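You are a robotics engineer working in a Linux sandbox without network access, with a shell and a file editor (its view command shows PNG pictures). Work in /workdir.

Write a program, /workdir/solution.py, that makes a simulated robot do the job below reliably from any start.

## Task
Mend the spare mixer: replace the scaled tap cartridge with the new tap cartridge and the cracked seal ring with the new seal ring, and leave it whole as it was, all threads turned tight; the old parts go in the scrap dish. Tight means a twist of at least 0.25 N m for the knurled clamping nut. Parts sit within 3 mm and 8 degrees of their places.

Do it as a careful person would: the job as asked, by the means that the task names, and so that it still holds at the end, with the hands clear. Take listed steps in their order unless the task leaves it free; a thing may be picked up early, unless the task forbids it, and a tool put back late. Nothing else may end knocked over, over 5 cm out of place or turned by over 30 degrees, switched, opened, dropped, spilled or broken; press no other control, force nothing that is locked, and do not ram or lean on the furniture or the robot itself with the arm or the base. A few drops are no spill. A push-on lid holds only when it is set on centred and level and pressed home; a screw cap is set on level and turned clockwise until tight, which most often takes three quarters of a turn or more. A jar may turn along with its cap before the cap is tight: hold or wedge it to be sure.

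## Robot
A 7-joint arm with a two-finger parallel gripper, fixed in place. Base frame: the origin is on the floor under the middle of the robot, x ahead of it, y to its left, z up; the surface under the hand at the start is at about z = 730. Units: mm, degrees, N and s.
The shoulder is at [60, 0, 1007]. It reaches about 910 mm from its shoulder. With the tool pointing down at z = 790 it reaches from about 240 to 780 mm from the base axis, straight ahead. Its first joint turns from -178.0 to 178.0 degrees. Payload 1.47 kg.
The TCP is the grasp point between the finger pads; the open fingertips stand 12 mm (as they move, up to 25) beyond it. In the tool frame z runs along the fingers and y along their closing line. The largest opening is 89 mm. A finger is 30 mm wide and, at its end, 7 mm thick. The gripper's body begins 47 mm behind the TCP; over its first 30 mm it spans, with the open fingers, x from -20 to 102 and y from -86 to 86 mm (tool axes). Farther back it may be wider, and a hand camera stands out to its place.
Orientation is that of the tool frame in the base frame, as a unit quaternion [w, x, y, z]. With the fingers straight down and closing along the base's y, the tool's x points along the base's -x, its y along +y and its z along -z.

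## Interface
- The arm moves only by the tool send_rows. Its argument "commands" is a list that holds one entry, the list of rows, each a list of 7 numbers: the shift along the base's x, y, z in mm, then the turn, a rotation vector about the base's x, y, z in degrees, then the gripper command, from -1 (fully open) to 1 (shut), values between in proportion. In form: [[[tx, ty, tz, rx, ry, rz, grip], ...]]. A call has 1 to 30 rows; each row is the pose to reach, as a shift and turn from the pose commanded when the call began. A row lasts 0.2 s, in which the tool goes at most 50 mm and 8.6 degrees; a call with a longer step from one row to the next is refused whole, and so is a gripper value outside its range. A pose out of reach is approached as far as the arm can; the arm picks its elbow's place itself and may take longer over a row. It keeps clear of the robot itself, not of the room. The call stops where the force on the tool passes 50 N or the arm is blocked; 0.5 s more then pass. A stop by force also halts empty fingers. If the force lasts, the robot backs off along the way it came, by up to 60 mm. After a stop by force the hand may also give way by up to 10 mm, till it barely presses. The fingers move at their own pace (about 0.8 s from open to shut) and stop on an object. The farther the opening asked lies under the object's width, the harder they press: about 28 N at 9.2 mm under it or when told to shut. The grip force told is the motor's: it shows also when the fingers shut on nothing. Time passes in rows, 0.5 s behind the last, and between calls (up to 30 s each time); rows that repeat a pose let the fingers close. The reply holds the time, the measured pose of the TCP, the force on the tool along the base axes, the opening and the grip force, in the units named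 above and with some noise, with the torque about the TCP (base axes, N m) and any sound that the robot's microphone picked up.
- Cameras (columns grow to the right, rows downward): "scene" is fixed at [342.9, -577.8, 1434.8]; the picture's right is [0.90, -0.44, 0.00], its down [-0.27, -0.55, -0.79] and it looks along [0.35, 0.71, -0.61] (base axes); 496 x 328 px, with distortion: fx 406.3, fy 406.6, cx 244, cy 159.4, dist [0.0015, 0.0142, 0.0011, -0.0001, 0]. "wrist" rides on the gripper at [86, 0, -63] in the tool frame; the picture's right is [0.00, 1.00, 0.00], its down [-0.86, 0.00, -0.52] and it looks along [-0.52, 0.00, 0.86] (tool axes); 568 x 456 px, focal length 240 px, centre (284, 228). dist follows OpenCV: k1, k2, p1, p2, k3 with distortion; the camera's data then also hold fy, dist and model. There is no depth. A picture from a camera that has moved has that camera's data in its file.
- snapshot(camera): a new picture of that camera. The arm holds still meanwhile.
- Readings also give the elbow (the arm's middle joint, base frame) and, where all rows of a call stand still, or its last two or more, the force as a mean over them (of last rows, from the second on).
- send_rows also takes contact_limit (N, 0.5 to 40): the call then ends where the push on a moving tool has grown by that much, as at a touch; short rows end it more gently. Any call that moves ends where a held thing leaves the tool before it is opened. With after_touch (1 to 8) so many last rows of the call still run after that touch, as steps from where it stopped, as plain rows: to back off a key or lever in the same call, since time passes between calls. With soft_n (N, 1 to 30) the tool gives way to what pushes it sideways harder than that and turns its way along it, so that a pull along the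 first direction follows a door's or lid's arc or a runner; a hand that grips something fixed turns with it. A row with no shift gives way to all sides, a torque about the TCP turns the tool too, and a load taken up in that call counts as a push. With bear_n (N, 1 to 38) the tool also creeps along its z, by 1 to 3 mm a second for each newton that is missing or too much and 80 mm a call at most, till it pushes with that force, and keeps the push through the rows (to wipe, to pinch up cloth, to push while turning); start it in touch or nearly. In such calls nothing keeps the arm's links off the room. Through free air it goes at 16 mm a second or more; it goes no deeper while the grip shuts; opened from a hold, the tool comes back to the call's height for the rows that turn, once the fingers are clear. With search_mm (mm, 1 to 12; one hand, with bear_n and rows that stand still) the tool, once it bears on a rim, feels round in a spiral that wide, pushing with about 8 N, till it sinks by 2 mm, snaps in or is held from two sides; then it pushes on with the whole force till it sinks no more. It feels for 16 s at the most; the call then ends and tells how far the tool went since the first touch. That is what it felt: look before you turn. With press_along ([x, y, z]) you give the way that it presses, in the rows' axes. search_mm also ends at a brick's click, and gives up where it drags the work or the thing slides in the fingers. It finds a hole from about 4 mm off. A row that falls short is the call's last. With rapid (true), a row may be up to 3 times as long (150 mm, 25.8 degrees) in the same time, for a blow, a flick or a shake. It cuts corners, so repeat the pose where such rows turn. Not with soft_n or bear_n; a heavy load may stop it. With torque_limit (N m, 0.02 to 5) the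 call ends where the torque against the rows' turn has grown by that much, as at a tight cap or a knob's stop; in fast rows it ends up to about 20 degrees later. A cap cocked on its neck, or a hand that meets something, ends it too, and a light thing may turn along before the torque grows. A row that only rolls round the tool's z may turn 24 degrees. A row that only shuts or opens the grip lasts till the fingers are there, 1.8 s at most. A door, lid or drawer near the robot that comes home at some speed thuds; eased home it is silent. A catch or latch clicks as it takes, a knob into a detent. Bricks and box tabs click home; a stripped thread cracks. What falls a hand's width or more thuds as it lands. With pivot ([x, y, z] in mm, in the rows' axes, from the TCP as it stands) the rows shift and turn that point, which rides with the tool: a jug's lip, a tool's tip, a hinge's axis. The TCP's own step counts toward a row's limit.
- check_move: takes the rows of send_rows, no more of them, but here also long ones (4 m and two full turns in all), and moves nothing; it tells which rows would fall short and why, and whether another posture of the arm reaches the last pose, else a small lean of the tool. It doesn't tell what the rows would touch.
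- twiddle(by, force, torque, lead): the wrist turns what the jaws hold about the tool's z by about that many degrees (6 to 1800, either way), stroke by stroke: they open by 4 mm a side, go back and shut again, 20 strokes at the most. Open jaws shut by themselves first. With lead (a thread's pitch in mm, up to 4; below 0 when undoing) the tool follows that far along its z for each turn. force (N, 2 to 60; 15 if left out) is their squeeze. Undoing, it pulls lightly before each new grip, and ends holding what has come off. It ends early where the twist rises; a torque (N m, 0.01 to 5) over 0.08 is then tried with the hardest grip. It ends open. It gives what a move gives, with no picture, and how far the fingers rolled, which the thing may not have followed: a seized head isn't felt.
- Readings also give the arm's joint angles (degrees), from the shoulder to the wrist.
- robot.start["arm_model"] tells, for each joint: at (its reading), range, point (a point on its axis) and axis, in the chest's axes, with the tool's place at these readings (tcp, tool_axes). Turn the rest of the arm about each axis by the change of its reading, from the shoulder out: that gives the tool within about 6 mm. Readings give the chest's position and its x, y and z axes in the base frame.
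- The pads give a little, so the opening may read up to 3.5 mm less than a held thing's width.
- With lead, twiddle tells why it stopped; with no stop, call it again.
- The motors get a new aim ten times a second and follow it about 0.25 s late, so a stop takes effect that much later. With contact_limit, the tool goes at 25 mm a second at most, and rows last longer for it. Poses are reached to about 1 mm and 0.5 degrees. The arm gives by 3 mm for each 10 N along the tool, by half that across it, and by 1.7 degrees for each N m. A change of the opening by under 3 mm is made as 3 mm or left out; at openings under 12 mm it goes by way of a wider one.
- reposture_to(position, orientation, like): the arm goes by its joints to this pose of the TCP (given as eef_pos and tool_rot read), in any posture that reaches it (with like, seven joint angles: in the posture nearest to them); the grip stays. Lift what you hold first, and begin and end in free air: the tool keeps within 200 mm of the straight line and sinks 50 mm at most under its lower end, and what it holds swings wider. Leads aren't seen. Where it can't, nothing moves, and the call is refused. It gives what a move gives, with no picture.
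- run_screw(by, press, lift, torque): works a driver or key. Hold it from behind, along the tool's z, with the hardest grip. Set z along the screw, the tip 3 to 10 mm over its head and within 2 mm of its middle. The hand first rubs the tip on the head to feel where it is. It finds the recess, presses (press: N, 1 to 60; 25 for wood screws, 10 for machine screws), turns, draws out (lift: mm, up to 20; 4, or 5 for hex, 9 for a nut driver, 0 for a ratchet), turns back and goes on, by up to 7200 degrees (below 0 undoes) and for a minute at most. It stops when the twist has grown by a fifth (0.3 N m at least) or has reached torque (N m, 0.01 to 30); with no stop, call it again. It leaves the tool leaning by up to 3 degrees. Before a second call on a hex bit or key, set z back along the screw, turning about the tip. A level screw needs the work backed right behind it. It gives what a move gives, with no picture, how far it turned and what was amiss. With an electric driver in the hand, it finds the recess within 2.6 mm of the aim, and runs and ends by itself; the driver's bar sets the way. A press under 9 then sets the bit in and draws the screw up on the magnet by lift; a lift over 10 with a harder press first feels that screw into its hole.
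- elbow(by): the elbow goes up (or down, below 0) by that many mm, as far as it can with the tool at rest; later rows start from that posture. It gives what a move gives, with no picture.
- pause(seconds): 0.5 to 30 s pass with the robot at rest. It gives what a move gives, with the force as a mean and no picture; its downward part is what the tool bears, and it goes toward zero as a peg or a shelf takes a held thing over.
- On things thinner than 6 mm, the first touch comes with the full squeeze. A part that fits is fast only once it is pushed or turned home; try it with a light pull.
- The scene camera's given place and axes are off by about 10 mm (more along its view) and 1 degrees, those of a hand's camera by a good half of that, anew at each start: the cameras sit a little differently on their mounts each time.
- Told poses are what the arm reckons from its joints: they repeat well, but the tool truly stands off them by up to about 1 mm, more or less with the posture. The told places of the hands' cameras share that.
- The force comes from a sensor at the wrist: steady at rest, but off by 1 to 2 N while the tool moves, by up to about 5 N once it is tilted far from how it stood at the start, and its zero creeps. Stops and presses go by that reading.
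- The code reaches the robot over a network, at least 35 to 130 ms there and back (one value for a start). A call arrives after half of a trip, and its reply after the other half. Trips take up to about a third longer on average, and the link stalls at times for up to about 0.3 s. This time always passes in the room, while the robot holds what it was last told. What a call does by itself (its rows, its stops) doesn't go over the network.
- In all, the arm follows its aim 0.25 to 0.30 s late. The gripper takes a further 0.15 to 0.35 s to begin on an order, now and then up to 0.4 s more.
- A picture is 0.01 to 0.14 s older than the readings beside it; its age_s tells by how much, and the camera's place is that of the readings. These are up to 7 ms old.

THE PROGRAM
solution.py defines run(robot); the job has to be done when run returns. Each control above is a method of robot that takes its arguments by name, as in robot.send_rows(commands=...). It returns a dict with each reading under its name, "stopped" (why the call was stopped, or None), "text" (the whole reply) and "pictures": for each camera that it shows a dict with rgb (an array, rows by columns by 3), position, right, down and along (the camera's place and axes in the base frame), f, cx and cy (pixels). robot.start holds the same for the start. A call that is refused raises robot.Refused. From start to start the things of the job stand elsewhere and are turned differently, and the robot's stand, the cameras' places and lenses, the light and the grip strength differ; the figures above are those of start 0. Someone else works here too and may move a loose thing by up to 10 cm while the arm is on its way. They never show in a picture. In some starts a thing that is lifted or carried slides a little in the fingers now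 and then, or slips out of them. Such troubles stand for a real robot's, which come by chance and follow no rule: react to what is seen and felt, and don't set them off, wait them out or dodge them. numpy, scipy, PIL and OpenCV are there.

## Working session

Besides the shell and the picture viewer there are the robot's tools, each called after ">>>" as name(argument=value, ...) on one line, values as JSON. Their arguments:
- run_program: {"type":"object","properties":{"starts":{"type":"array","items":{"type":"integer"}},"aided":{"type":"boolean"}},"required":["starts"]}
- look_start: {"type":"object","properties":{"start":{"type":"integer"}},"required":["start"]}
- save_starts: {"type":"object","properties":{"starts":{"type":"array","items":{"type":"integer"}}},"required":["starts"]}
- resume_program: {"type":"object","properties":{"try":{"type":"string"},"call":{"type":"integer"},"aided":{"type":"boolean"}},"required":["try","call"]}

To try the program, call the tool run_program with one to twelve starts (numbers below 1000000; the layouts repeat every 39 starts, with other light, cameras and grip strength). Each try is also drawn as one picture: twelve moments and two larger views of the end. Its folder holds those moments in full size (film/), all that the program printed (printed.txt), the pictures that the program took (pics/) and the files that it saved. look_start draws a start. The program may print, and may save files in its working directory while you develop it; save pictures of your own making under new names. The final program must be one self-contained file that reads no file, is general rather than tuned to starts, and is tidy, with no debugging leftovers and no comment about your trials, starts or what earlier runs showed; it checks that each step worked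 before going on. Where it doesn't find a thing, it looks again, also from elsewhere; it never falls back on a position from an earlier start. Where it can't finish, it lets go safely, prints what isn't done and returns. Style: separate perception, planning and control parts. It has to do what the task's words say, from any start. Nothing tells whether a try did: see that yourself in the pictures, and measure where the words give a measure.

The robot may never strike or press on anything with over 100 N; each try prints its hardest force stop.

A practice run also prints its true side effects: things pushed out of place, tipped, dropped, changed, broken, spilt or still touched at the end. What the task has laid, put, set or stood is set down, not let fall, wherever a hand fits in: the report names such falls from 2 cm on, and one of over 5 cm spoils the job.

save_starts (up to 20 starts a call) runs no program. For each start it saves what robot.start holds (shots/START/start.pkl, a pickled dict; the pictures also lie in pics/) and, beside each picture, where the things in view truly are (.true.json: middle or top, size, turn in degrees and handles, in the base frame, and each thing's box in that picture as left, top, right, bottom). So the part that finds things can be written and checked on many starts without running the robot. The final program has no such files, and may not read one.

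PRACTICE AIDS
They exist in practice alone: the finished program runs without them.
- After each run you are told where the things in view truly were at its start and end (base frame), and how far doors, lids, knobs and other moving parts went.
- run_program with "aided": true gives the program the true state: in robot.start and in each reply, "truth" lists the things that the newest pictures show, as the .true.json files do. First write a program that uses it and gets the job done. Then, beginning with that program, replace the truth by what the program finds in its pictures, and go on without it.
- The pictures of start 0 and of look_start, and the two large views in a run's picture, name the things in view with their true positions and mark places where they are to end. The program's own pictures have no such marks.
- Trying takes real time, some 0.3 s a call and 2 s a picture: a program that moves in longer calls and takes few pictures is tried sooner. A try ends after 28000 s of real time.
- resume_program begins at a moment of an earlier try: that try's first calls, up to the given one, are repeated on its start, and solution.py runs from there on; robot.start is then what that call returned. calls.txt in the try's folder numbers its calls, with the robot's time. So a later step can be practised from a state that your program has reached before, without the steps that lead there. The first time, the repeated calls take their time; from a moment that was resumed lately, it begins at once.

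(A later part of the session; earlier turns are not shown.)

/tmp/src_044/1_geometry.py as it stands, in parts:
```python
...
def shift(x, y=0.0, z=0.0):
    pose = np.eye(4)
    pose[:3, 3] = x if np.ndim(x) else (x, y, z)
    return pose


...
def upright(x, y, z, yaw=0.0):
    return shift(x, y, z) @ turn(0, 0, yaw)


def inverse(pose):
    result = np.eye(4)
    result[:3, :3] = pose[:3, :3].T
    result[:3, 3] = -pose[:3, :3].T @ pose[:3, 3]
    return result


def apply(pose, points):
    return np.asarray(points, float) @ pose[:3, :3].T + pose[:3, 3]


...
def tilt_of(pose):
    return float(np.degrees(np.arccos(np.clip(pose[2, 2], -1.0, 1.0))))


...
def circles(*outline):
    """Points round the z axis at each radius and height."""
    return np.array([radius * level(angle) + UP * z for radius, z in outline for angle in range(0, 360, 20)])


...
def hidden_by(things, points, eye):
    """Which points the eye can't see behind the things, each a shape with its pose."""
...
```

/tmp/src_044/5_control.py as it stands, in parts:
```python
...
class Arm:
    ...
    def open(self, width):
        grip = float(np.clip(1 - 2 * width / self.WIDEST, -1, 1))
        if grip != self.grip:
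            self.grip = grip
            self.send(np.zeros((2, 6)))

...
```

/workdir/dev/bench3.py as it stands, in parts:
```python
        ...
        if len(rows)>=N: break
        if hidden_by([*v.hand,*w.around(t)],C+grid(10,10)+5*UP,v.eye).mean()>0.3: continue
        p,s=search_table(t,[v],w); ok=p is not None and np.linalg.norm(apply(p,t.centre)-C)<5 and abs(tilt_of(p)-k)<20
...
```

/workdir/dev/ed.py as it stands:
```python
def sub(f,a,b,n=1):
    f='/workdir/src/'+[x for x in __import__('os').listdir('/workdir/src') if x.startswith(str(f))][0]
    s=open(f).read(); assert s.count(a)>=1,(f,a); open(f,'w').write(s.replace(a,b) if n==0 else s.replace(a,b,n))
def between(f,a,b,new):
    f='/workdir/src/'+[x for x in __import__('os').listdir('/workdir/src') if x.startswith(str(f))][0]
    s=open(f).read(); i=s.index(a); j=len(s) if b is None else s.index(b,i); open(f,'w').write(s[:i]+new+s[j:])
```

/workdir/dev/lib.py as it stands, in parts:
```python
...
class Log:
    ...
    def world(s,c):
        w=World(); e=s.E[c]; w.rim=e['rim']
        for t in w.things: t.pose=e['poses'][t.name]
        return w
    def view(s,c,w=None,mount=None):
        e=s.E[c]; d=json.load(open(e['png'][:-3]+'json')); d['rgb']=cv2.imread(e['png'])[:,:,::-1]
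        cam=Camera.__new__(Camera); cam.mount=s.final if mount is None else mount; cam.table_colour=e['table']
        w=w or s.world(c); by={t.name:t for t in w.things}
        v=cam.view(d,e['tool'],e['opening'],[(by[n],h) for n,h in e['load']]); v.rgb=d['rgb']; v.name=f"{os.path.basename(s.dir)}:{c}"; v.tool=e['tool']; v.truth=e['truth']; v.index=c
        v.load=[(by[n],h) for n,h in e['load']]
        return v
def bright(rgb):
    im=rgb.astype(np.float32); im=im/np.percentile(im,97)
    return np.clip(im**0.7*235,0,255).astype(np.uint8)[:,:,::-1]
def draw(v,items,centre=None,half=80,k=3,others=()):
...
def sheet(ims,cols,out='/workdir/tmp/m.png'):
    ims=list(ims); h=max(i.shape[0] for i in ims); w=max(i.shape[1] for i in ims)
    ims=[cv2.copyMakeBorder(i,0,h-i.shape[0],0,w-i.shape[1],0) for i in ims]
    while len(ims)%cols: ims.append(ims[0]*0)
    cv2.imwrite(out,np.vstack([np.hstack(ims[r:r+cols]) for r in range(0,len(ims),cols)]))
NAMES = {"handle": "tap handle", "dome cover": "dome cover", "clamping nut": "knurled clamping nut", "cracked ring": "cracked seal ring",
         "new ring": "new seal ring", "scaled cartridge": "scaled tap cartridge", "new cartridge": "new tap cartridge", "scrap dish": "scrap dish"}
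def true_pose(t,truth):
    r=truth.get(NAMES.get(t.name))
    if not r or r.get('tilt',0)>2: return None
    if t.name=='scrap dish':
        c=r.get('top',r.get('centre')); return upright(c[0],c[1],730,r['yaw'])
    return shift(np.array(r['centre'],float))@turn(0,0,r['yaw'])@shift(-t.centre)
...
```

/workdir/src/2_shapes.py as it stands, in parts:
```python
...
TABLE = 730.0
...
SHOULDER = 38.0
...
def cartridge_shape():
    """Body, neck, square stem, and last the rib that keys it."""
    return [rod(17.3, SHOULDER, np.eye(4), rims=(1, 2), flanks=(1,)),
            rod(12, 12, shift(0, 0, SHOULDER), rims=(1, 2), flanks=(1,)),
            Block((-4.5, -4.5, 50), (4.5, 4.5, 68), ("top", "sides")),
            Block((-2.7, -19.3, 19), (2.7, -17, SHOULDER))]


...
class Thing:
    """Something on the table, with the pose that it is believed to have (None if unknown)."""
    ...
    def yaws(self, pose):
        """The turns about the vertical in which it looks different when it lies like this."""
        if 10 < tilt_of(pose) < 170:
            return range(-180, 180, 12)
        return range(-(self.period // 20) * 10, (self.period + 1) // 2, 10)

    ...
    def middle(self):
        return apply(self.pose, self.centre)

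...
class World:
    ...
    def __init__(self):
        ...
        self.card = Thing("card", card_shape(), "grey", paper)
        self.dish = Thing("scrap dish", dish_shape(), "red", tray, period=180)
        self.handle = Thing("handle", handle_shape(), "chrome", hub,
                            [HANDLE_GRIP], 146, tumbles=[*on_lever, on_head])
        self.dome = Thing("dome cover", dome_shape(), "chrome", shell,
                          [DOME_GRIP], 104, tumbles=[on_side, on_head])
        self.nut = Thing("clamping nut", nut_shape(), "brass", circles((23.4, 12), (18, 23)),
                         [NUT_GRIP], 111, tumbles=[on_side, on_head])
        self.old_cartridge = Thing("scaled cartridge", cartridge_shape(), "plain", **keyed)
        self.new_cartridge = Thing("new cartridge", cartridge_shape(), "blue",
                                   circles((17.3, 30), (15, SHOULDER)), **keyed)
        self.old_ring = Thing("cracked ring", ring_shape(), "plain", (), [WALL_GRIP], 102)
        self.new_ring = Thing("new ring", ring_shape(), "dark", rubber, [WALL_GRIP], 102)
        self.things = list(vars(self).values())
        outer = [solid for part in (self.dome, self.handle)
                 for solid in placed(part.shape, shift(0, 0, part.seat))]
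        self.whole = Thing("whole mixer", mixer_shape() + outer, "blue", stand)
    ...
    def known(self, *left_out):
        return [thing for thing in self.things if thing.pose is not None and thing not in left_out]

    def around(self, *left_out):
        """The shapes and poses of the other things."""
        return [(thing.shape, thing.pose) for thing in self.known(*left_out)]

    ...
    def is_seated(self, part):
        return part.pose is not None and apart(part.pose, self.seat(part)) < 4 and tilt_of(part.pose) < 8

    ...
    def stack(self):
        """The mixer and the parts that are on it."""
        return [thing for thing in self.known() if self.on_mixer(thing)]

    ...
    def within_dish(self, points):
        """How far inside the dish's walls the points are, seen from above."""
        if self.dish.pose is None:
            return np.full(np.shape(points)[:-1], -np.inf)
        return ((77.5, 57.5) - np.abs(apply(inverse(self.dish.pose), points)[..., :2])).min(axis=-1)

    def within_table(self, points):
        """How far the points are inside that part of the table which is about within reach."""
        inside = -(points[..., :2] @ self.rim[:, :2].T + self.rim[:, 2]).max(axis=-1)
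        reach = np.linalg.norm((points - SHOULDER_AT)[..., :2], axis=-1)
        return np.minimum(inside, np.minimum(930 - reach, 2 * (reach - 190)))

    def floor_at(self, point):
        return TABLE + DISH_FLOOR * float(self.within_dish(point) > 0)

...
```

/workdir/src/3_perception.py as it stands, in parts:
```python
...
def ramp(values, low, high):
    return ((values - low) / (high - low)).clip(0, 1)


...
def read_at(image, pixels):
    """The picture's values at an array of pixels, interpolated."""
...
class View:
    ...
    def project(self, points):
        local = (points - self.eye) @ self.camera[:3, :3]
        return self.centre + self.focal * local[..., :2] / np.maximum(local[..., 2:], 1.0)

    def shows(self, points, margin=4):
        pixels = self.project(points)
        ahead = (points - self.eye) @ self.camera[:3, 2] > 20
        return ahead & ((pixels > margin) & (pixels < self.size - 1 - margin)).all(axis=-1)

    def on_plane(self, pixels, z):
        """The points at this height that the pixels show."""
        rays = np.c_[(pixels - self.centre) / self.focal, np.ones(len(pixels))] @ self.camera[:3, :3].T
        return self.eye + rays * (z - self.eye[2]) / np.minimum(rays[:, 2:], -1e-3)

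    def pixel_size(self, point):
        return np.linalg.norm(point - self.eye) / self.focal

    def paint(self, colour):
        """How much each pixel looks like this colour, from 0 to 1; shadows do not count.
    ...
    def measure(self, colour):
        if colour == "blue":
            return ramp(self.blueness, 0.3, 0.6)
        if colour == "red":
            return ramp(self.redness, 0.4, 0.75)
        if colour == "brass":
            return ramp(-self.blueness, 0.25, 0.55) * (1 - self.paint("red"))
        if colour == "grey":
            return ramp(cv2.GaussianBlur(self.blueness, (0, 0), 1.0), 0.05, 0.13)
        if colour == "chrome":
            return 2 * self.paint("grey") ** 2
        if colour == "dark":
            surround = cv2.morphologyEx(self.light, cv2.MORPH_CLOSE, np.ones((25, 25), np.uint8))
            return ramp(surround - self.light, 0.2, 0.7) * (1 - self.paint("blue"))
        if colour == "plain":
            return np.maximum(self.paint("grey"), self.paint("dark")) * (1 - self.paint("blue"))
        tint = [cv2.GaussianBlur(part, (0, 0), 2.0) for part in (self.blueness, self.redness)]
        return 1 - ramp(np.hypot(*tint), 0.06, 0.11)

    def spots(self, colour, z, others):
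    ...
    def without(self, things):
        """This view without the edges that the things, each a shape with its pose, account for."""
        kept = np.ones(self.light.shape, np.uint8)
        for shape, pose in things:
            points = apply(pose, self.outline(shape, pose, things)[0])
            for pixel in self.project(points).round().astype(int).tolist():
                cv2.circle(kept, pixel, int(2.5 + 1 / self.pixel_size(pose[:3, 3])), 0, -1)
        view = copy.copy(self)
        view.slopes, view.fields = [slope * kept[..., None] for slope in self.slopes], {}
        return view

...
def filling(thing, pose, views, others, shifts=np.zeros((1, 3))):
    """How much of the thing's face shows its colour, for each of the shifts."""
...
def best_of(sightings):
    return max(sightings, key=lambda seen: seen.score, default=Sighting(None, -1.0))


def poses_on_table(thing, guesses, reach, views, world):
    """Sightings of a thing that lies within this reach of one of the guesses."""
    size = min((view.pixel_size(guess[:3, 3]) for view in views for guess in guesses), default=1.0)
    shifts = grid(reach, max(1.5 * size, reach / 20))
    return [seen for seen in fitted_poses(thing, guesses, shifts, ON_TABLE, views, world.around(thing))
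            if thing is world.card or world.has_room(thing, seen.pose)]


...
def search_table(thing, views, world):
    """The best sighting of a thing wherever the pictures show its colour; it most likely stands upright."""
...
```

View /workdir/tmp/m.png

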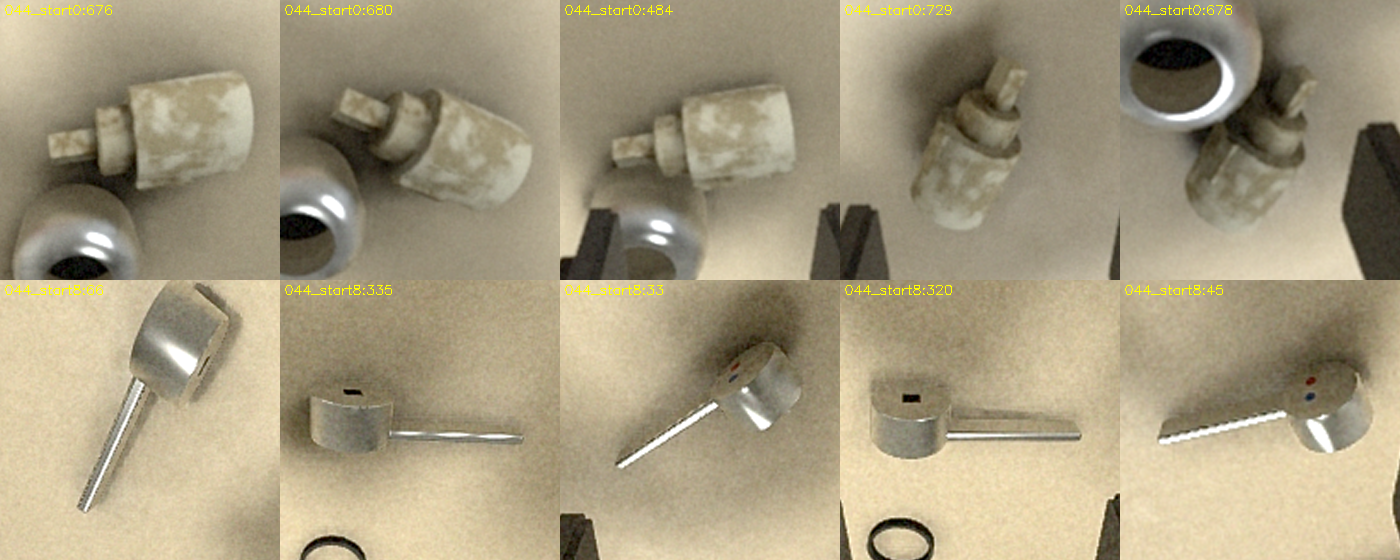

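```bash
cd /workdir && cat > /tmp/v2.py <<'E'
exec(open('/workdir/dev/lib.py').read())
ims=[]
for d in sorted(glob.glob('/workdir/runs/04[0-2]*'))[:24]:
    L=Log(os.path.basename(d)); rows=[]
    for c,e in L.E.items():
        w=None
        tr=e['truth'].get(NAMES['scaled cartridge'])
        if not tr or tr['centre'][2]>775 or e['load'] or tr['tilt']>3: continue
        C=np.array(tr['centre'],float); cam=e['tool']@L.final; loc=apply(inverse(cam),C)
        if np.linalg.norm(loc)>260 or (np.abs(loc[:2])>loc[2]*np.array((0.9,0.6))).any(): continue
        w=L.world(c); v=L.view(c,w); t=w.old_cartridge; pose=true_pose(t,e['truth'])
        if pose is None: continue
        P=apply(pose,circles((17.3,14),(17.3,20),(17.3,26),(17.3,32),(15,38),(12,44),(8,50)))
        P=P[v.shows(P)&~hidden_by([(t.shape,pose),*v.hand,*w.around(t)],P,v.eye)]
        if len(P)<20: continue
        px=v.project(P); g=lambda a:read_at(cv2.GaussianBlur(a,(0,0),1.5),px)
        T=(np.random.rand(3000,2)*(v.size-1)); W=v.on_plane(T,TABLE); T=T[(w.within_table(W)>30)&~hidden_by([*v.hand,*w.around()],W,v.eye)]
        h=lambda a:read_at(cv2.GaussianBlur(a,(0,0),1.5),T)
        print(d[-7:],c,'cart b',np.percentile(g(v.blueness),(10,50,90)),'r',np.percentile(g(v.redness),(10,50,90)),'| table b',np.percentile(h(v.blueness),(2,50,98)),'r',np.percentile(h(v.redness),(2,50,98)))
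        hh=int(55/v.pixel_size(C)); ims.append(draw(v,[],C,hh,70/hh))
        break
sheet(ims,8)
E
python3 /tmp/v2.py
```

```text
start55 114 cart b [-0.45 -0.24  0.  ] r [-0.02  0.07  0.23] | table b [-0.08  0.02  0.07] r [-0.02 -0.    0.05]
start56 112 cart b [-0.48 -0.17  0.04] r [-0.04  0.05  0.27] | table b [-0.07  0.02  0.06] r [-0.02 -0.01  0.03]
start57 115 cart b [-0.26 -0.03  0.05] r [-0.04 -0.01  0.14] | table b [-0.07 -0.02  0.02] r [-0.01  0.01  0.03]
start58 109 cart b [-0.38 -0.22 -0.01] r [-0.01  0.04  0.09] | table b [-0.07  0.02  0.07] r [-0.02 -0.01  0.02]
start60 118 cart b [-0.36 -0.1   0.02] r [-0.03  0.03  0.22] | table b [-0.1  -0.01  0.03] r [-0.01  0.01  0.05]
start61 108 cart b [-0.38 -0.18  0.06] r [-0.04  0.11  0.26] | table b [-0.06  0.02  0.12] r [-0.04 -0.    0.03]
start62 116 cart b [-0.33 -0.04  0.05] r [-0.04  0.    0.29] | table b [-0.08 -0.02  0.02] r [-0.01  0.01  0.04]
start63 118 cart b [-0.3  -0.04  0.05] r [-0.04 -0.    0.23] | table b [-0.09 -0.01  0.05] r [-0.01  0.01  0.04]
start64 114 cart b [-0.32 -0.1   0.07] r [-0.05  0.03  0.18] | table b [-0.1   0.01  0.04] r [-0.01 -0.    0.04]
start65 111 cart b [-0.34 -0.04  0.04] r [-0.04 -0.01  0.25] | table b [-0.06 -0.    0.05] r [-0.01  0.    0.03]
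start66 114 cart b [-0.44 -0.2   0.03] r [-0.03  0.07  0.24] | table b [-0.07  0.01  0.06] r [-0.02 -0.    0.03]
start67 117 cart b [-0.29 -0.04  0.08] r [-0.04  0.    0.21] | table b [-0.08 -0.    0.04] r [-0.01  0.    0.05]
start68 117 cart b [-0.25 -0.02  0.06] r [-0.04 -0.01  0.22] | table b [-0.05  0.    0.05] r [-0.01  0.    0.03]
start69 109 cart b [-0.23 -0.04  0.07] r [-0.06 -0.01  0.04] | table b [-0.08  0.    0.11] r [-0.05 -0.    0.04]
start70 115 cart b [-0.48 -0.24  0.02] r [-0.03  0.11  0.35] | table b [-0.13  0.03  0.07] r [-0.02 -0.01  0.04]
start71 110 cart b [-0.34 -0.08  0.05] r [-0.03  0.01  0.27] | table b [-0.08 -0.02  0.01] r [-0.    0.01  0.05]
start45 114 cart b [-0.36 -0.08  0.01] r [-0.04  0.01  0.27] | table b [-0.09 -0.01  0.04] r [-0.01  0.    0.04]
start49 115 cart b [-0.32 -0.05  0.05] r [-0.04  0.    0.2 ] | table b [-0.08 -0.    0.04] r [-0.01  0.    0.05]
start72 110 cart b [-0.3  -0.07  0.03] r [-0.04 -0.    0.21] | table b [-0.08 -0.01  0.04] r [-0.01  0.    0.04]
start73 109 cart b [-0.24 -0.03  0.05] r [-0.04 -0.    0.11] | table b [-0.06 -0.01  0.03] r [-0.02 -0.    0.04]
start74 130 cart b [-0.25 -0.03  0.08] r [-0.05 -0.    0.2 ] | table b [-0.06 -0.01  0.03] r [-0.01  0.    0.02]
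start75 110 cart b [-0.32 -0.03  0.08] r [-0.05 -0.    0.28] | table b [-0.13 -0.02  0.09] r [-0.04  0.01  0.07]
start76 109 cart b [-0.46 -0.18  0.03] r [-0.04  0.05  0.31] | table b [-0.05  0.02  0.05] r [-0.01 -0.    0.03]
start77 134 cart b [-0.35 -0.09  0.05] r [-0.04  0.02  0.23] | table b [-0.08 -0.    0.04] r [-0.01  0.    0.05]
```

View /workdir/tmp/m.png

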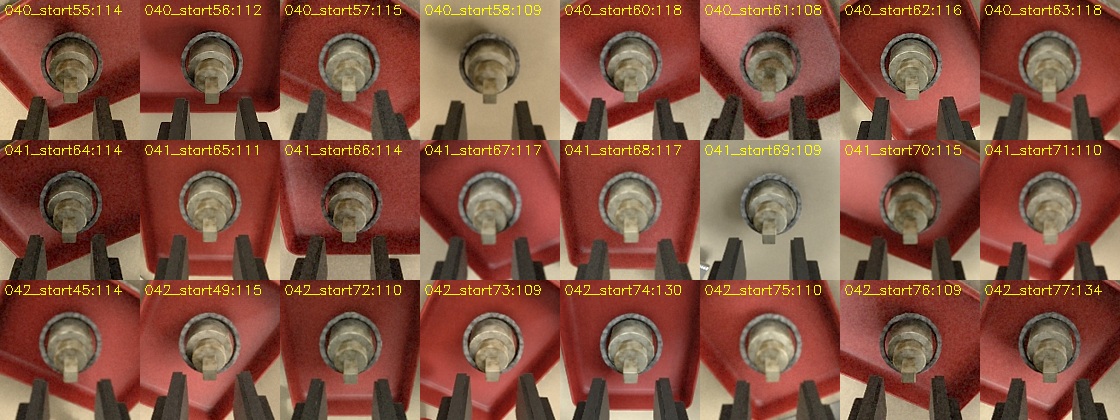

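```bash
cd /workdir && cat > /tmp/v3.py <<'E'
exec(open('/workdir/dev/lib.py').read())
def mott(v):
    band=sum((cv2.GaussianBlur(p,(0,0),1.2)-cv2.GaussianBlur(p,(0,0),3.0))**2 for p in (v.light,v.blueness))
    e=np.sqrt(cv2.GaussianBlur(band,(0,0),2.5))
    return e,np.percentile(e,30)
ims=[]
for run,c in (('044_start0',676),('044_start0',484),('044_start0',220),('040_start58',109),('041_start69',109),('041_start70',115)):
    L=Log(run); c=min(L.E,key=lambda k:abs(k-c)); v=L.view(c); e,n=mott(v); print(run,c,n)
    m=ramp(e/n,1.8,3.2)*(1-v.paint('red'))*(1-v.paint('blue'))
    ims+=[cv2.resize(bright(v.rgb),None,fx=.6,fy=.6),cv2.resize(cv2.merge([(m*255).astype(np.uint8)]*3),None,fx=.6,fy=.6)]
sheet(ims,4)
E
python3 /tmp/v3.py
```

```text
044_start0 676 0.0062668505
044_start0 484 0.0056407917
044_start0 219 0.0056072283
040_start58 109 0.0040486087
041_start69 109 0.003214872
041_start70 115 0.004528285
```

View /workdir/tmp/m.png

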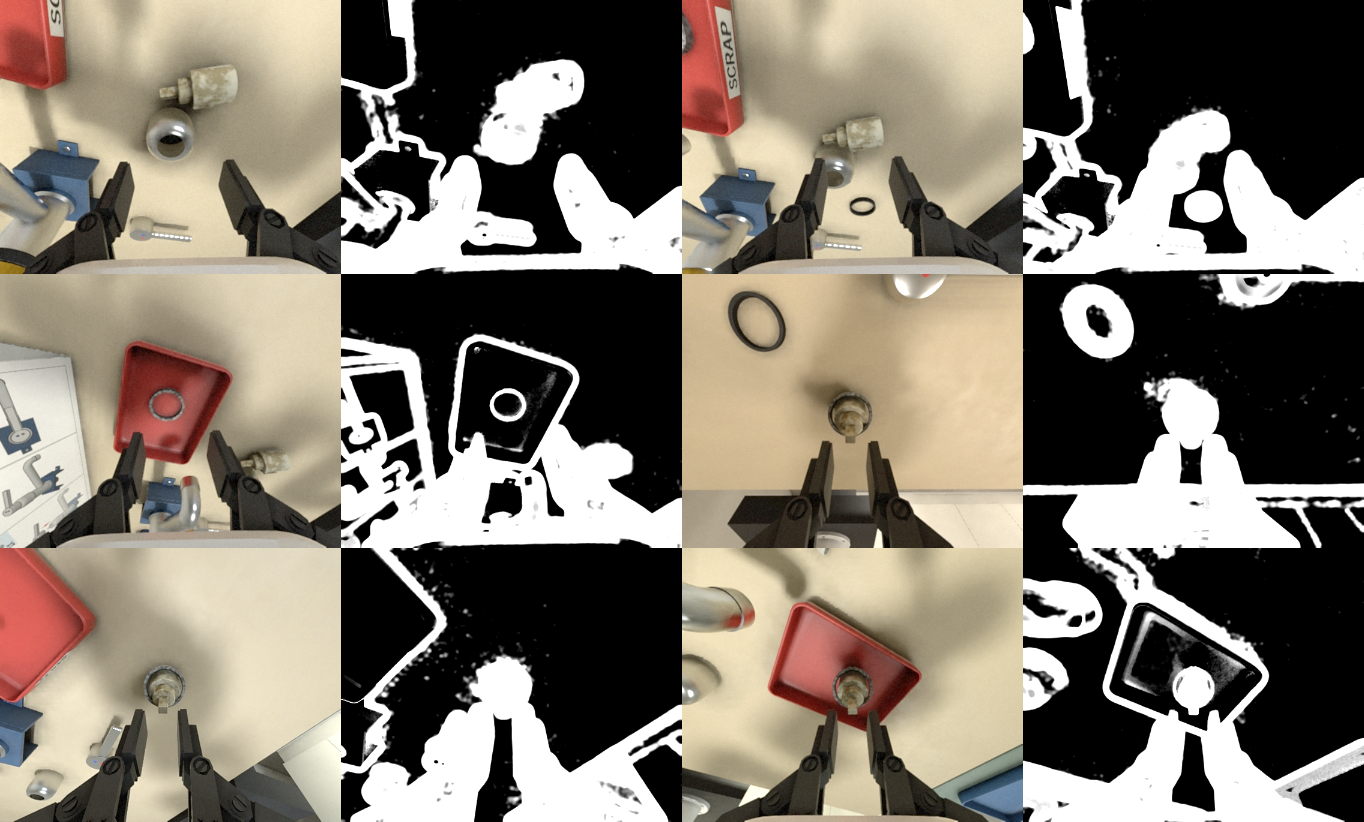

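```bash
cd /workdir && cat > /tmp/v3.py <<'E'
exec(open('/workdir/dev/lib.py').read())
def mott(v):
    e=np.sqrt(cv2.cornerMinEigenVal(cv2.GaussianBlur(v.light,(0,0),1.2),9).clip(0))
    return e,np.percentile(e,30)
ims=[]
for run,c in (('044_start0',676),('044_start0',484),('044_start0',220),('040_start58',109),('041_start69',109),('041_start70',115)):
    L=Log(run); c=min(L.E,key=lambda k:abs(k-c)); v=L.view(c); e,n=mott(v); print(run,c,n)
    b,r=[cv2.GaussianBlur(p,(0,0),2.0) for p in (v.blueness,v.redness)]
    m=ramp(e/n,2,3.5)*(1-ramp(r,.15,.35))*(1-ramp(b,.05,.15))*ramp(v.light,-1.3,-1.0)
    ims+=[cv2.resize(bright(v.rgb),None,fx=.6,fy=.6),cv2.resize(cv2.merge([(m*255).astype(np.uint8)]*3),None,fx=.6,fy=.6)]
sheet(ims,4)
E
python3 /tmp/v3.py >/dev/null
```

```text
(no output)
```

View /workdir/tmp/m.png

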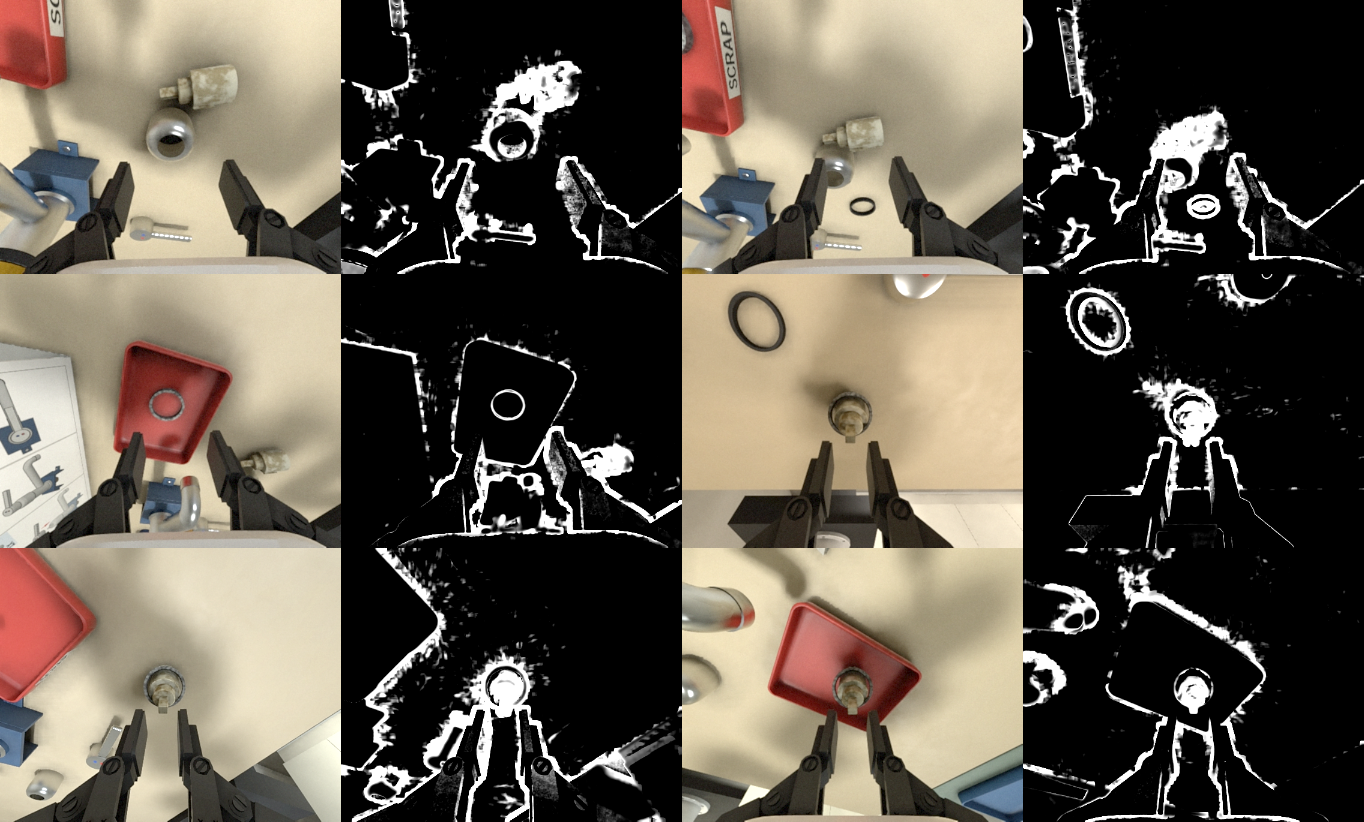

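```bash
cd /workdir && rm -rf /tmp/src_e8 && cp -r src /tmp/src_e8 && cat > /tmp/e9.py <<'E'
exec(open('/workdir/dev/ed.py').read())
sub(3,'''        tint = [cv2.GaussianBlur(part, (0, 0), 2.0) for part in (self.blueness, self.redness)]
        return 1 - ramp(np.hypot(*tint), 0.06, 0.11)
''','''        blue, red = (cv2.GaussianBlur(part, (0, 0), 2.0) for part in (self.blueness, self.redness))
        if colour == "mottled":
            grain = np.sqrt(cv2.cornerMinEigenVal(cv2.GaussianBlur(self.light, (0, 0), 1.2), 9).clip(0))
            beige = (1 - ramp(red, 0.2, 0.4)) * (1 - ramp(blue, 0.08, 0.18)) * ramp(self.light, -1.5, -1.2)
            return cv2.morphologyEx(beige * ramp(grain / np.percentile(grain, 30), 1.8, 3.2),
                                    cv2.MORPH_OPEN, np.ones((7, 7), np.uint8))
        return 1 - ramp(np.hypot(blue, red), 0.06, 0.11)
''')
sub(2,'''Thing("scaled cartridge", cartridge_shape(), "plain", **keyed)''','''Thing("scaled cartridge", cartridge_shape(), "mottled",
                                   circles((17.3, 12), (17.3, 30), (15, SHOULDER), (12, 45), (6, 50)), **keyed)''')
E
python3 /tmp/e9.py && cat > /tmp/v4.py <<'E'
exec(open('/workdir/dev/lib.py').read())
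rows={}
for d in sorted(glob.glob('/workdir/runs/04[0-4]*')):
    L=Log(os.path.basename(d)); n={}
    for c,e in L.E.items():
        tr=e['truth'].get(NAMES['scaled cartridge'])
        if not tr or c>330: continue
        C=np.array(tr['centre'],float); cam=e['tool']@L.final; loc=apply(inverse(cam),C)
        if np.linalg.norm(loc)>400 or (np.abs(loc[:2])>loc[2]*np.array((0.9,0.6))).any(): continue
        held=[h for nm,h in e['load'] if nm=='scaled cartridge']
        w=L.world(c); t=w.old_cartridge
        kind='held' if held else 'mixer' if C[2]>840 else 'dish' if w.within_dish(C)>0 else 'table'
        if kind=='mixer' and (w.is_seated(w.nut) or w.is_seated(w.dome)): continue
        if n.get(kind,0)>=2: continue
        pose=e['tool']@held[0] if held else true_pose(t,e['truth'])
        if pose is None: continue
        n[kind]=n.get(kind,0)+1
        v=L.view(c,w); rows.setdefault(kind,[]).append((filling(t,pose,[v],w.around(t))[0],v.name))
for k,r in rows.items(): print(k,len(r),np.percentile([x[0] for x in r],(0,10,50,90)),sorted(r)[:3])
E
python3 /tmp/v4.py; N=14 python3 dev/bench3.py "scaled cartridge" 044 037 036 040
```

```text
mixer 68 [0.62 0.74 0.82 0.88] [(0.6229072994656033, '041_start64:98'), (0.6326750408519398, '041_start66:100'), (0.6553141699896918, '040_start55:100')]
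held 38 [0.41 0.53 0.74 0.89] [(0.4064520402388139, '044_start1:220'), (0.4372051394715601, '044_start0:178'), (0.44006528173174175, '040_start58:136')]
dish 64 [0.56 0.71 0.87 0.92] [(0.5564697647094726, '041_start66:116'), (0.5856688363211495, '040_start55:116'), (0.6182729759994818, '040_start56:114')]
table 8 [0.67 0.76 0.85 0.93] [(0.665825034087559, '040_start58:111'), (0.7947945961585412, '044_start1:193'), (0.8280317518446181, '041_start69:109')]
scaled cartridge 0 true [-0.31 -0.31 -0.07  0.21  0.21  0.27  0.28  0.29  0.29  0.3   0.3   0.32  0.33  0.35] 
   false [0.   0.   0.   0.01 0.01 0.02 0.03 0.04 0.07 0.18 0.2  0.21 0.31 0.31]
    [('7_start6:116', -0.31), ('0_start60:118', -0.31)] [('7_start6:116', 0.31, ([361.0, -630.0], 90)), ('0_start60:118', 0.31, ([471.0, -60.0], 90))] 160s
scaled cartridge 90 true [-0.21 -0.15 -0.14  0.26] 
   false [0.   0.12 0.14 0.21]
    [('4_start0:215', -0.21), ('4_start0:223', -0.15)] [('4_start0:215', 0.21, ([686.0, -52.0], 90)), ('4_start0:253', 0.14, ([684.0, -67.0], 90))] 209s
```

```bash
cd /workdir && cat > /tmp/v5.py <<'E'
exec(open('/workdir/dev/lib.py').read())
ims=[]
for run,c in (('037_start6',116),('040_start60',118),('044_start0',215),('044_start0',223)):
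    L=Log(run); w=L.world(c); v=L.view(c,w); t=w.old_cartridge; t.pose=None
    p,s=search_table(t,[v],w); print(run,c,s,filling(t,p,[v],w.around(t)),v.truth.get(NAMES[t.name]))
    ims+=[draw(v,[(t.shape,p)],None,0,.62),cv2.resize(cv2.merge([(v.paint('mottled')*255).astype(np.uint8)]*3),None,fx=.62,fy=.62)]
sheet(ims,4)
E
python3 /tmp/v5.py | cut -c1-250
```

```text
037_start6 116 0.31005029985524096 [0.79] {'name': 'scaled tap cartridge', 'centre': [236.0, -632.0, 768.0], 'size': [35.0, 37.0, 68.0], 'yaw': 102.0, 'tilt': 0, 'foot_top_z': [734.0, 802.0]}
040_start60 118 0.3068731530444692 [0.43] {'name': 'scaled tap cartridge', 'centre': [565.0, -167.0, 768.0], 'size': [35.0, 37.0, 68.0], 'yaw': -149.0, 'tilt': 0, 'foot_top_z': [734.0, 802.0]}
044_start0 215 0.21241528608884244 [0.78] {'name': 'scaled tap cartridge', 'centre': [528.0, -115.0, 748.0], 'size': [35.0, 37.0, 68.0], 'yaw': -67.0, 'tilt': 90, 'foot_top_z': [723.0, 773.0]}
044_start0 223 0.14807279528592707 [0.81] {'name': 'scaled tap cartridge', 'centre': [528.0, -115.0, 748.0], 'size': [35.0, 37.0, 68.0], 'yaw': -67.0, 'tilt': 90, 'foot_top_z': [723.0, 773.0]}
```

View /workdir/tmp/m.png

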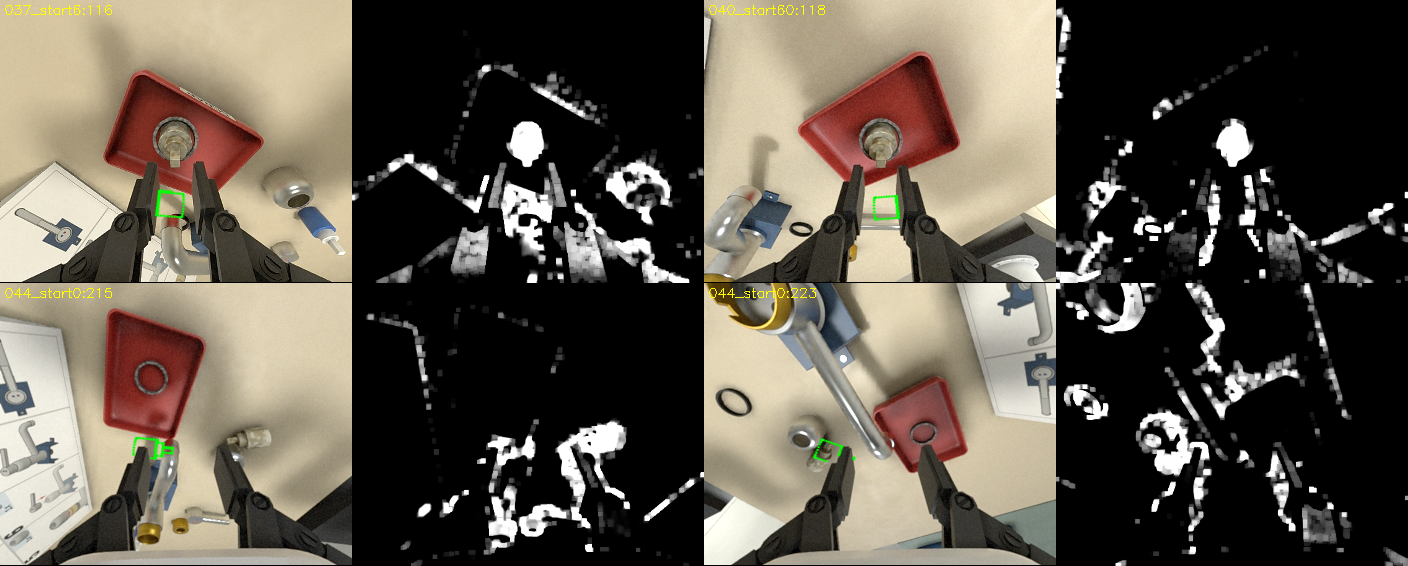

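```bash
cd /workdir && cat > /tmp/e10.py <<'E'
exec(open('/workdir/dev/ed.py').read())
sub(3,'''        """This view without the edges that the things, each a shape with its pose, account for."""
        kept = np.ones(self.light.shape, np.uint8)
        for shape, pose in things:
''','''        """This view without the edges of the hand and of the things, each a shape with its pose."""
        kept = np.ones(self.light.shape, np.uint8)
        for shape, pose in [*self.hand, *things]:
''')
E
python3 /tmp/e10.py; sed -i 's/if hidden_by(\[\*v.hand,\*w.around(t)\],C+grid(10,10)+5\*UP,v.eye).mean()>0.3: continue/if hidden_by([*v.hand,*w.around(t)],C+grid(15,15)+5*UP,v.eye).mean()>0.15: continue/' dev/bench3.py; (N=14 python3 dev/bench3.py "scaled cartridge" 044 037 036 040 > tmp/b1.txt &  N=10 python3 dev/bench3.py "handle" 044 037 036 040 > tmp/b2.txt; wait); cat tmp/b1.txt tmp/b2.txt
```

```text
scaled cartridge 0 true [0.2  0.21 0.21 0.22 0.24 0.27 0.28 0.29 0.29 0.3  0.3  0.32 0.33 0.35] 
   false [0.   0.   0.   0.   0.01 0.03 0.03 0.03 0.05 0.07 0.07 0.1  0.12 0.21]
    [('7_start6:116', 0.2), ('4_start1:197', 0.21)] [('0_start62:120', 0.21, ([604.0, 20.0], 90)), ('0_start58:307', 0.12, ([759.0, -25.0], 90))] 145s
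scaled cartridge 90 true [-0.22 -0.14 -0.12  0.26] 
   false [0.   0.12 0.14 0.22]
    [('4_start0:215', -0.22), ('4_start0:253', -0.14)] [('4_start0:215', 0.22, ([686.0, -52.0], 90)), ('4_start0:253', 0.14, ([684.0, -67.0], 90))] 187s
handle 0 true [-0.36 -0.36  0.34  0.34  0.36  0.37  0.38  0.38  0.4   0.42] 
   false [0.   0.   0.   0.05 0.1  0.11 0.11 0.15 0.22 0.3 ]
    [('4_start3:30', -0.36), ('7_start8:102', -0.36)] [('4_start4:155', 0.3, ([228.0, 175.0], 90)), ('7_start10:128', 0.22, ([671.0, 682.0], 180))] 217s
handle 90 true [-0.28 -0.17  0.19] 
   false [0.03 0.14 0.28]
    [('4_start8:66', -0.28), ('4_start8:33', -0.17)] [('4_start8:66', 0.28, ([-115.0, -89.0], 90)), ('4_start8:33', 0.14, ([448.0, -508.0], 90))] 298s
```

```bash
cd /workdir && cat > /tmp/v5.py <<'E'
exec(open('/workdir/dev/lib.py').read())
ims=[]
for run,c in (('044_start3',30),('037_start8',102),('044_start8',66),('044_start8',33),('044_start8',335),('044_start8',320),('044_start8',45)):
    L=Log(run); w=L.world(c); v=L.view(c,w); t=w.handle; t.pose=None; tr=v.truth[NAMES[t.name]]; C=np.array(tr['centre'],float)
    out=[]
    for rest in (t.standing,*t.tumbled):
        out.append(best_of(poses_on_table(t,[upright(C[0]+6,C[1]-5,w.floor_at(C),y)@rest for y in t.yaws(rest)],22,[v],w)))
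    p,s=best_of(out); print(run,c,np.array([o.score for o in out]),filling(t,p,[v],w.around(t)),apply(p,t.centre)-C,tr['tilt'],tr['foot_top_z'])
    h=int(80/v.pixel_size(C)); ims+=[draw(v,[(t.shape,p)],C,h,170/h)]
sheet(ims,4)
E
python3 /tmp/v5.py | cut -c1-250
```

```text
044_start3 30 [0.16 0.14 0.16 0.14] [0.9] [-15.92 -55.11   0.  ] 0 [730.0, 756.0]
037_start8 102 [0.13 0.12 0.12 0.2 ] [1.37] [ -1.11 -16.15  -0.  ] 0 [730.0, 756.0]
044_start8 66 [0.11 0.19 0.15 0.11] [1.03] [-8.41 -1.22 -0.6 ] 90 [716.0, 777.0]
044_start8 33 [0.14 0.12 0.13 0.15] [0.86] [-12.32 -12.89  -4.  ] 90 [716.0, 777.0]
044_start8 335 [0.09 0.18 0.13 0.09] [0.54] [-7.59 -1.1  -0.6 ] 90 [716.0, 777.0]
044_start8 320 [0.17 0.21 0.14 0.13] [0.37] [-0.8   1.83 -0.6 ] 90 [716.0, 777.0]
044_start8 45 [0.14 0.13 0.13 0.18] [0.68] [-21.88 -21.61  -4.  ] 90 [716.0, 777.0]
```

View /workdir/tmp/m.png

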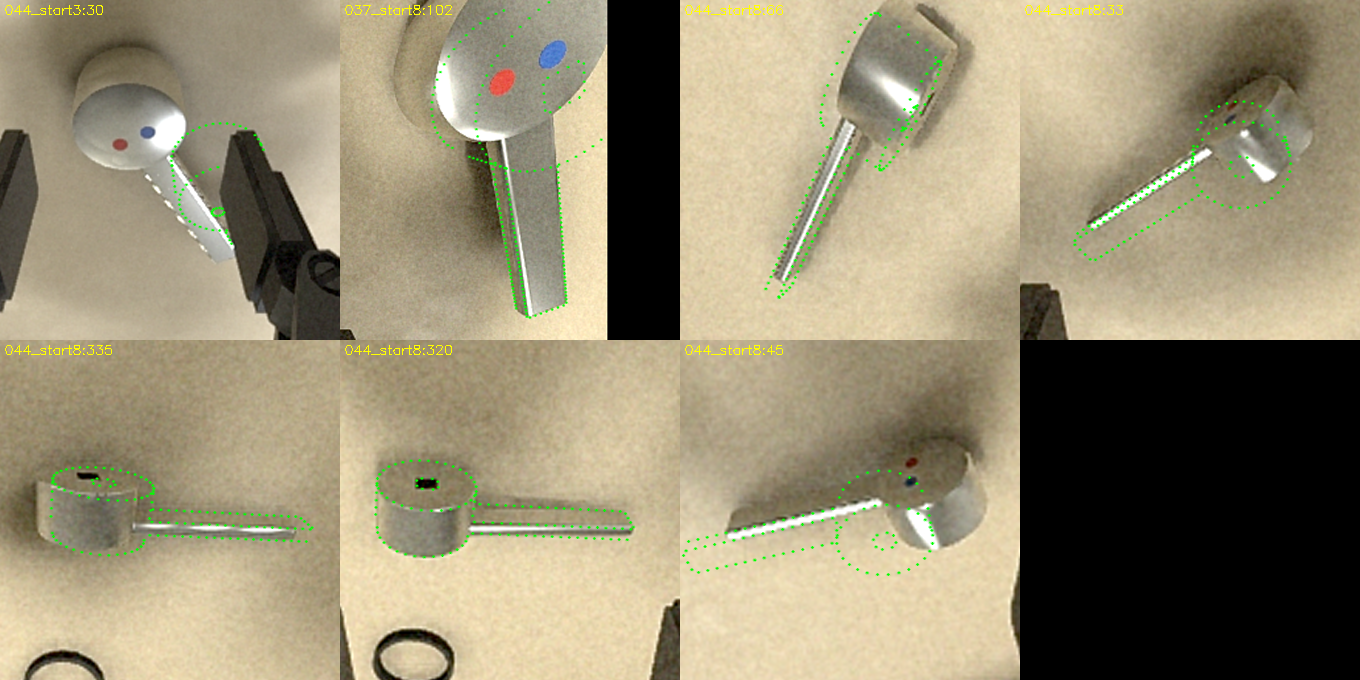

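```bash
cd /workdir && python3 - <<'E'
s=open('/tmp/v5.py').read()
s=s.replace("[upright(C[0]+6,C[1]-5,w.floor_at(C),y)@rest for y in t.yaws(rest)]","[upright(C[0]+6,C[1]-5,w.floor_at(C),y)@shift(-apply(rest,t.centre)*(1,1,0))@rest for y in t.yaws(rest)]")
s=s.replace("print(run,c,","g,gs=search_table(t,[v],w); print(run,c,'global %.2f'%gs,apply(g,t.centre)-C,round(tilt_of(g)),")
open('/tmp/v5.py','w').write(s)
E
python3 /tmp/v5.py | cut -c1-250
```

```text
044_start3 30 global 0.36 [ 6.11 -3.48  0.  ] 0 [0.36 0.17 0.19 0.23] [1.17] [ 6.21 -3.52  0.  ] 0 [730.0, 756.0]
037_start8 102 global 0.36 [56.98 27.63 -0.  ] 0 [0.25 0.11 0.11 0.25] [1.23] [24.58 -5.19 -0.  ] 0 [730.0, 756.0]
044_start8 66 global 0.28 [-535.52 -133.07   -0.6 ] 90 [0.17 0.29 0.16 0.15] [0.59] [-0.2  -1.22 -0.6 ] 90 [716.0, 777.0]
044_start8 33 global 0.17 [ 3.57 -6.68 -4.  ] 180 [0.16 0.12 0.16 0.19] [0.69] [ 3.5  -6.73 -4.  ] 90 [716.0, 777.0]
044_start8 335 global 0.16 [-4.15 10.12 -0.6 ] 90 [0.13 0.15 0.17 0.17] [0.92] [-4.18 10.1  -0.6 ] 90 [716.0, 777.0]
044_start8 320 global 0.20 [ 0.36  3.37 -4.  ] 0 [0.2  0.21 0.2  0.17] [0.37] [-0.65  1.87 -0.6 ] 90 [716.0, 777.0]
044_start8 45 global 0.22 [-0.89  1.42 -0.6 ] 90 [0.2  0.24 0.19 0.17] [0.43] [-0.89  1.41 -0.6 ] 90 [716.0, 777.0]
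```

View /workdir/tmp/m.png

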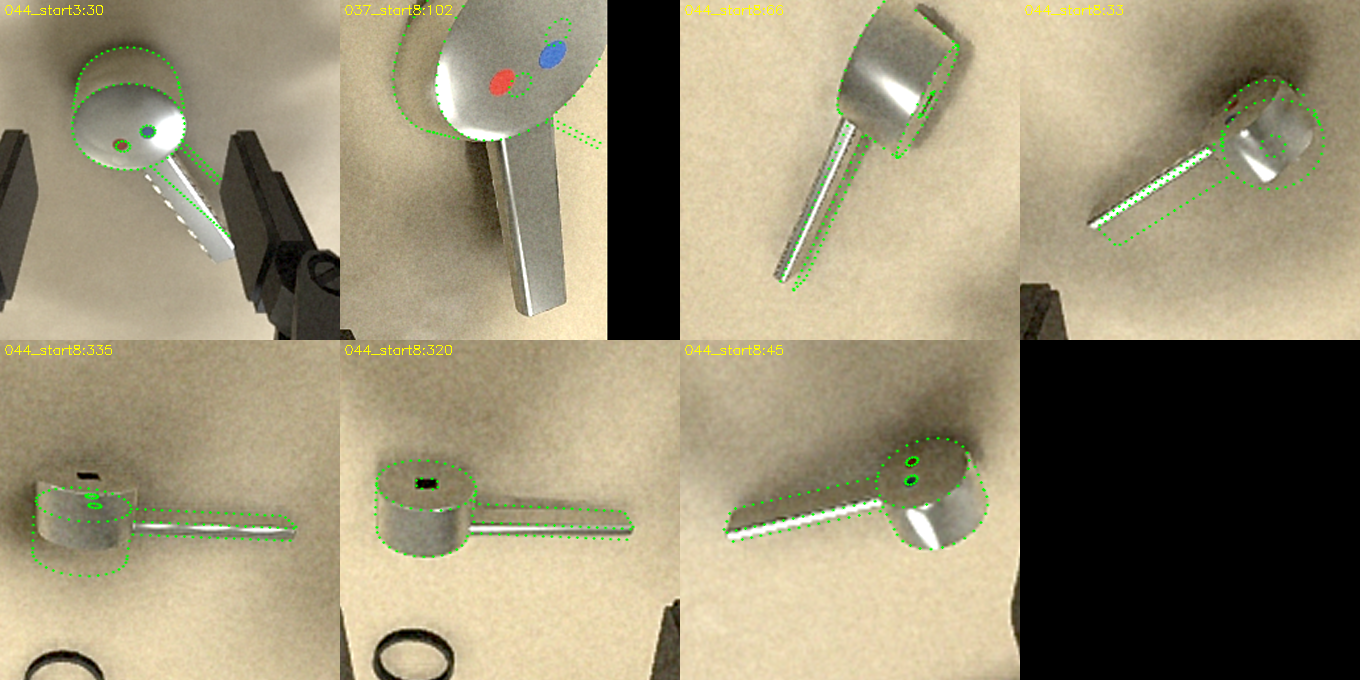

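```bash
cd /workdir && cat > /tmp/v6.py <<'E'
exec(open('/workdir/dev/lib.py').read())
ims=[]
for d in sorted(glob.glob('/workdir/runs/03[89]*')+glob.glob('/workdir/runs/04[0-2]*')):
    L=Log(os.path.basename(d)); c=list(L.E)[-1]; w=L.world(c)
    xs,ys=np.meshgrid(np.arange(1000,-400,-10.),np.arange(900,-900,-10.),indexing='ij'); P=np.stack([xs,ys,0*xs+730],-1)
    ins=-(P[...,:2]@w.rim[:,:2].T+w.rim[:,2]).max(-1)
    im=np.zeros(xs.shape+(3,),np.uint8); im[ins>0]=(90,90,90); im[w.within_table(P)>0]=(200,200,200)
    for t in w.known(): cv2.circle(im,(int((900-t.middle[1])/10),int((1000-t.middle[0])/10)),3,(0,0,255) if t is w.mixer else (255,0,0),-1)
    cv2.circle(im,(90,100),3,(0,255,0),-1); cv2.putText(im,d.split('start')[1],(2,135),0,0.4,(0,255,255),1); ims.append(im)
sheet(ims,8)
E
python3 /tmp/v6.py
```

```text
(no output)
```

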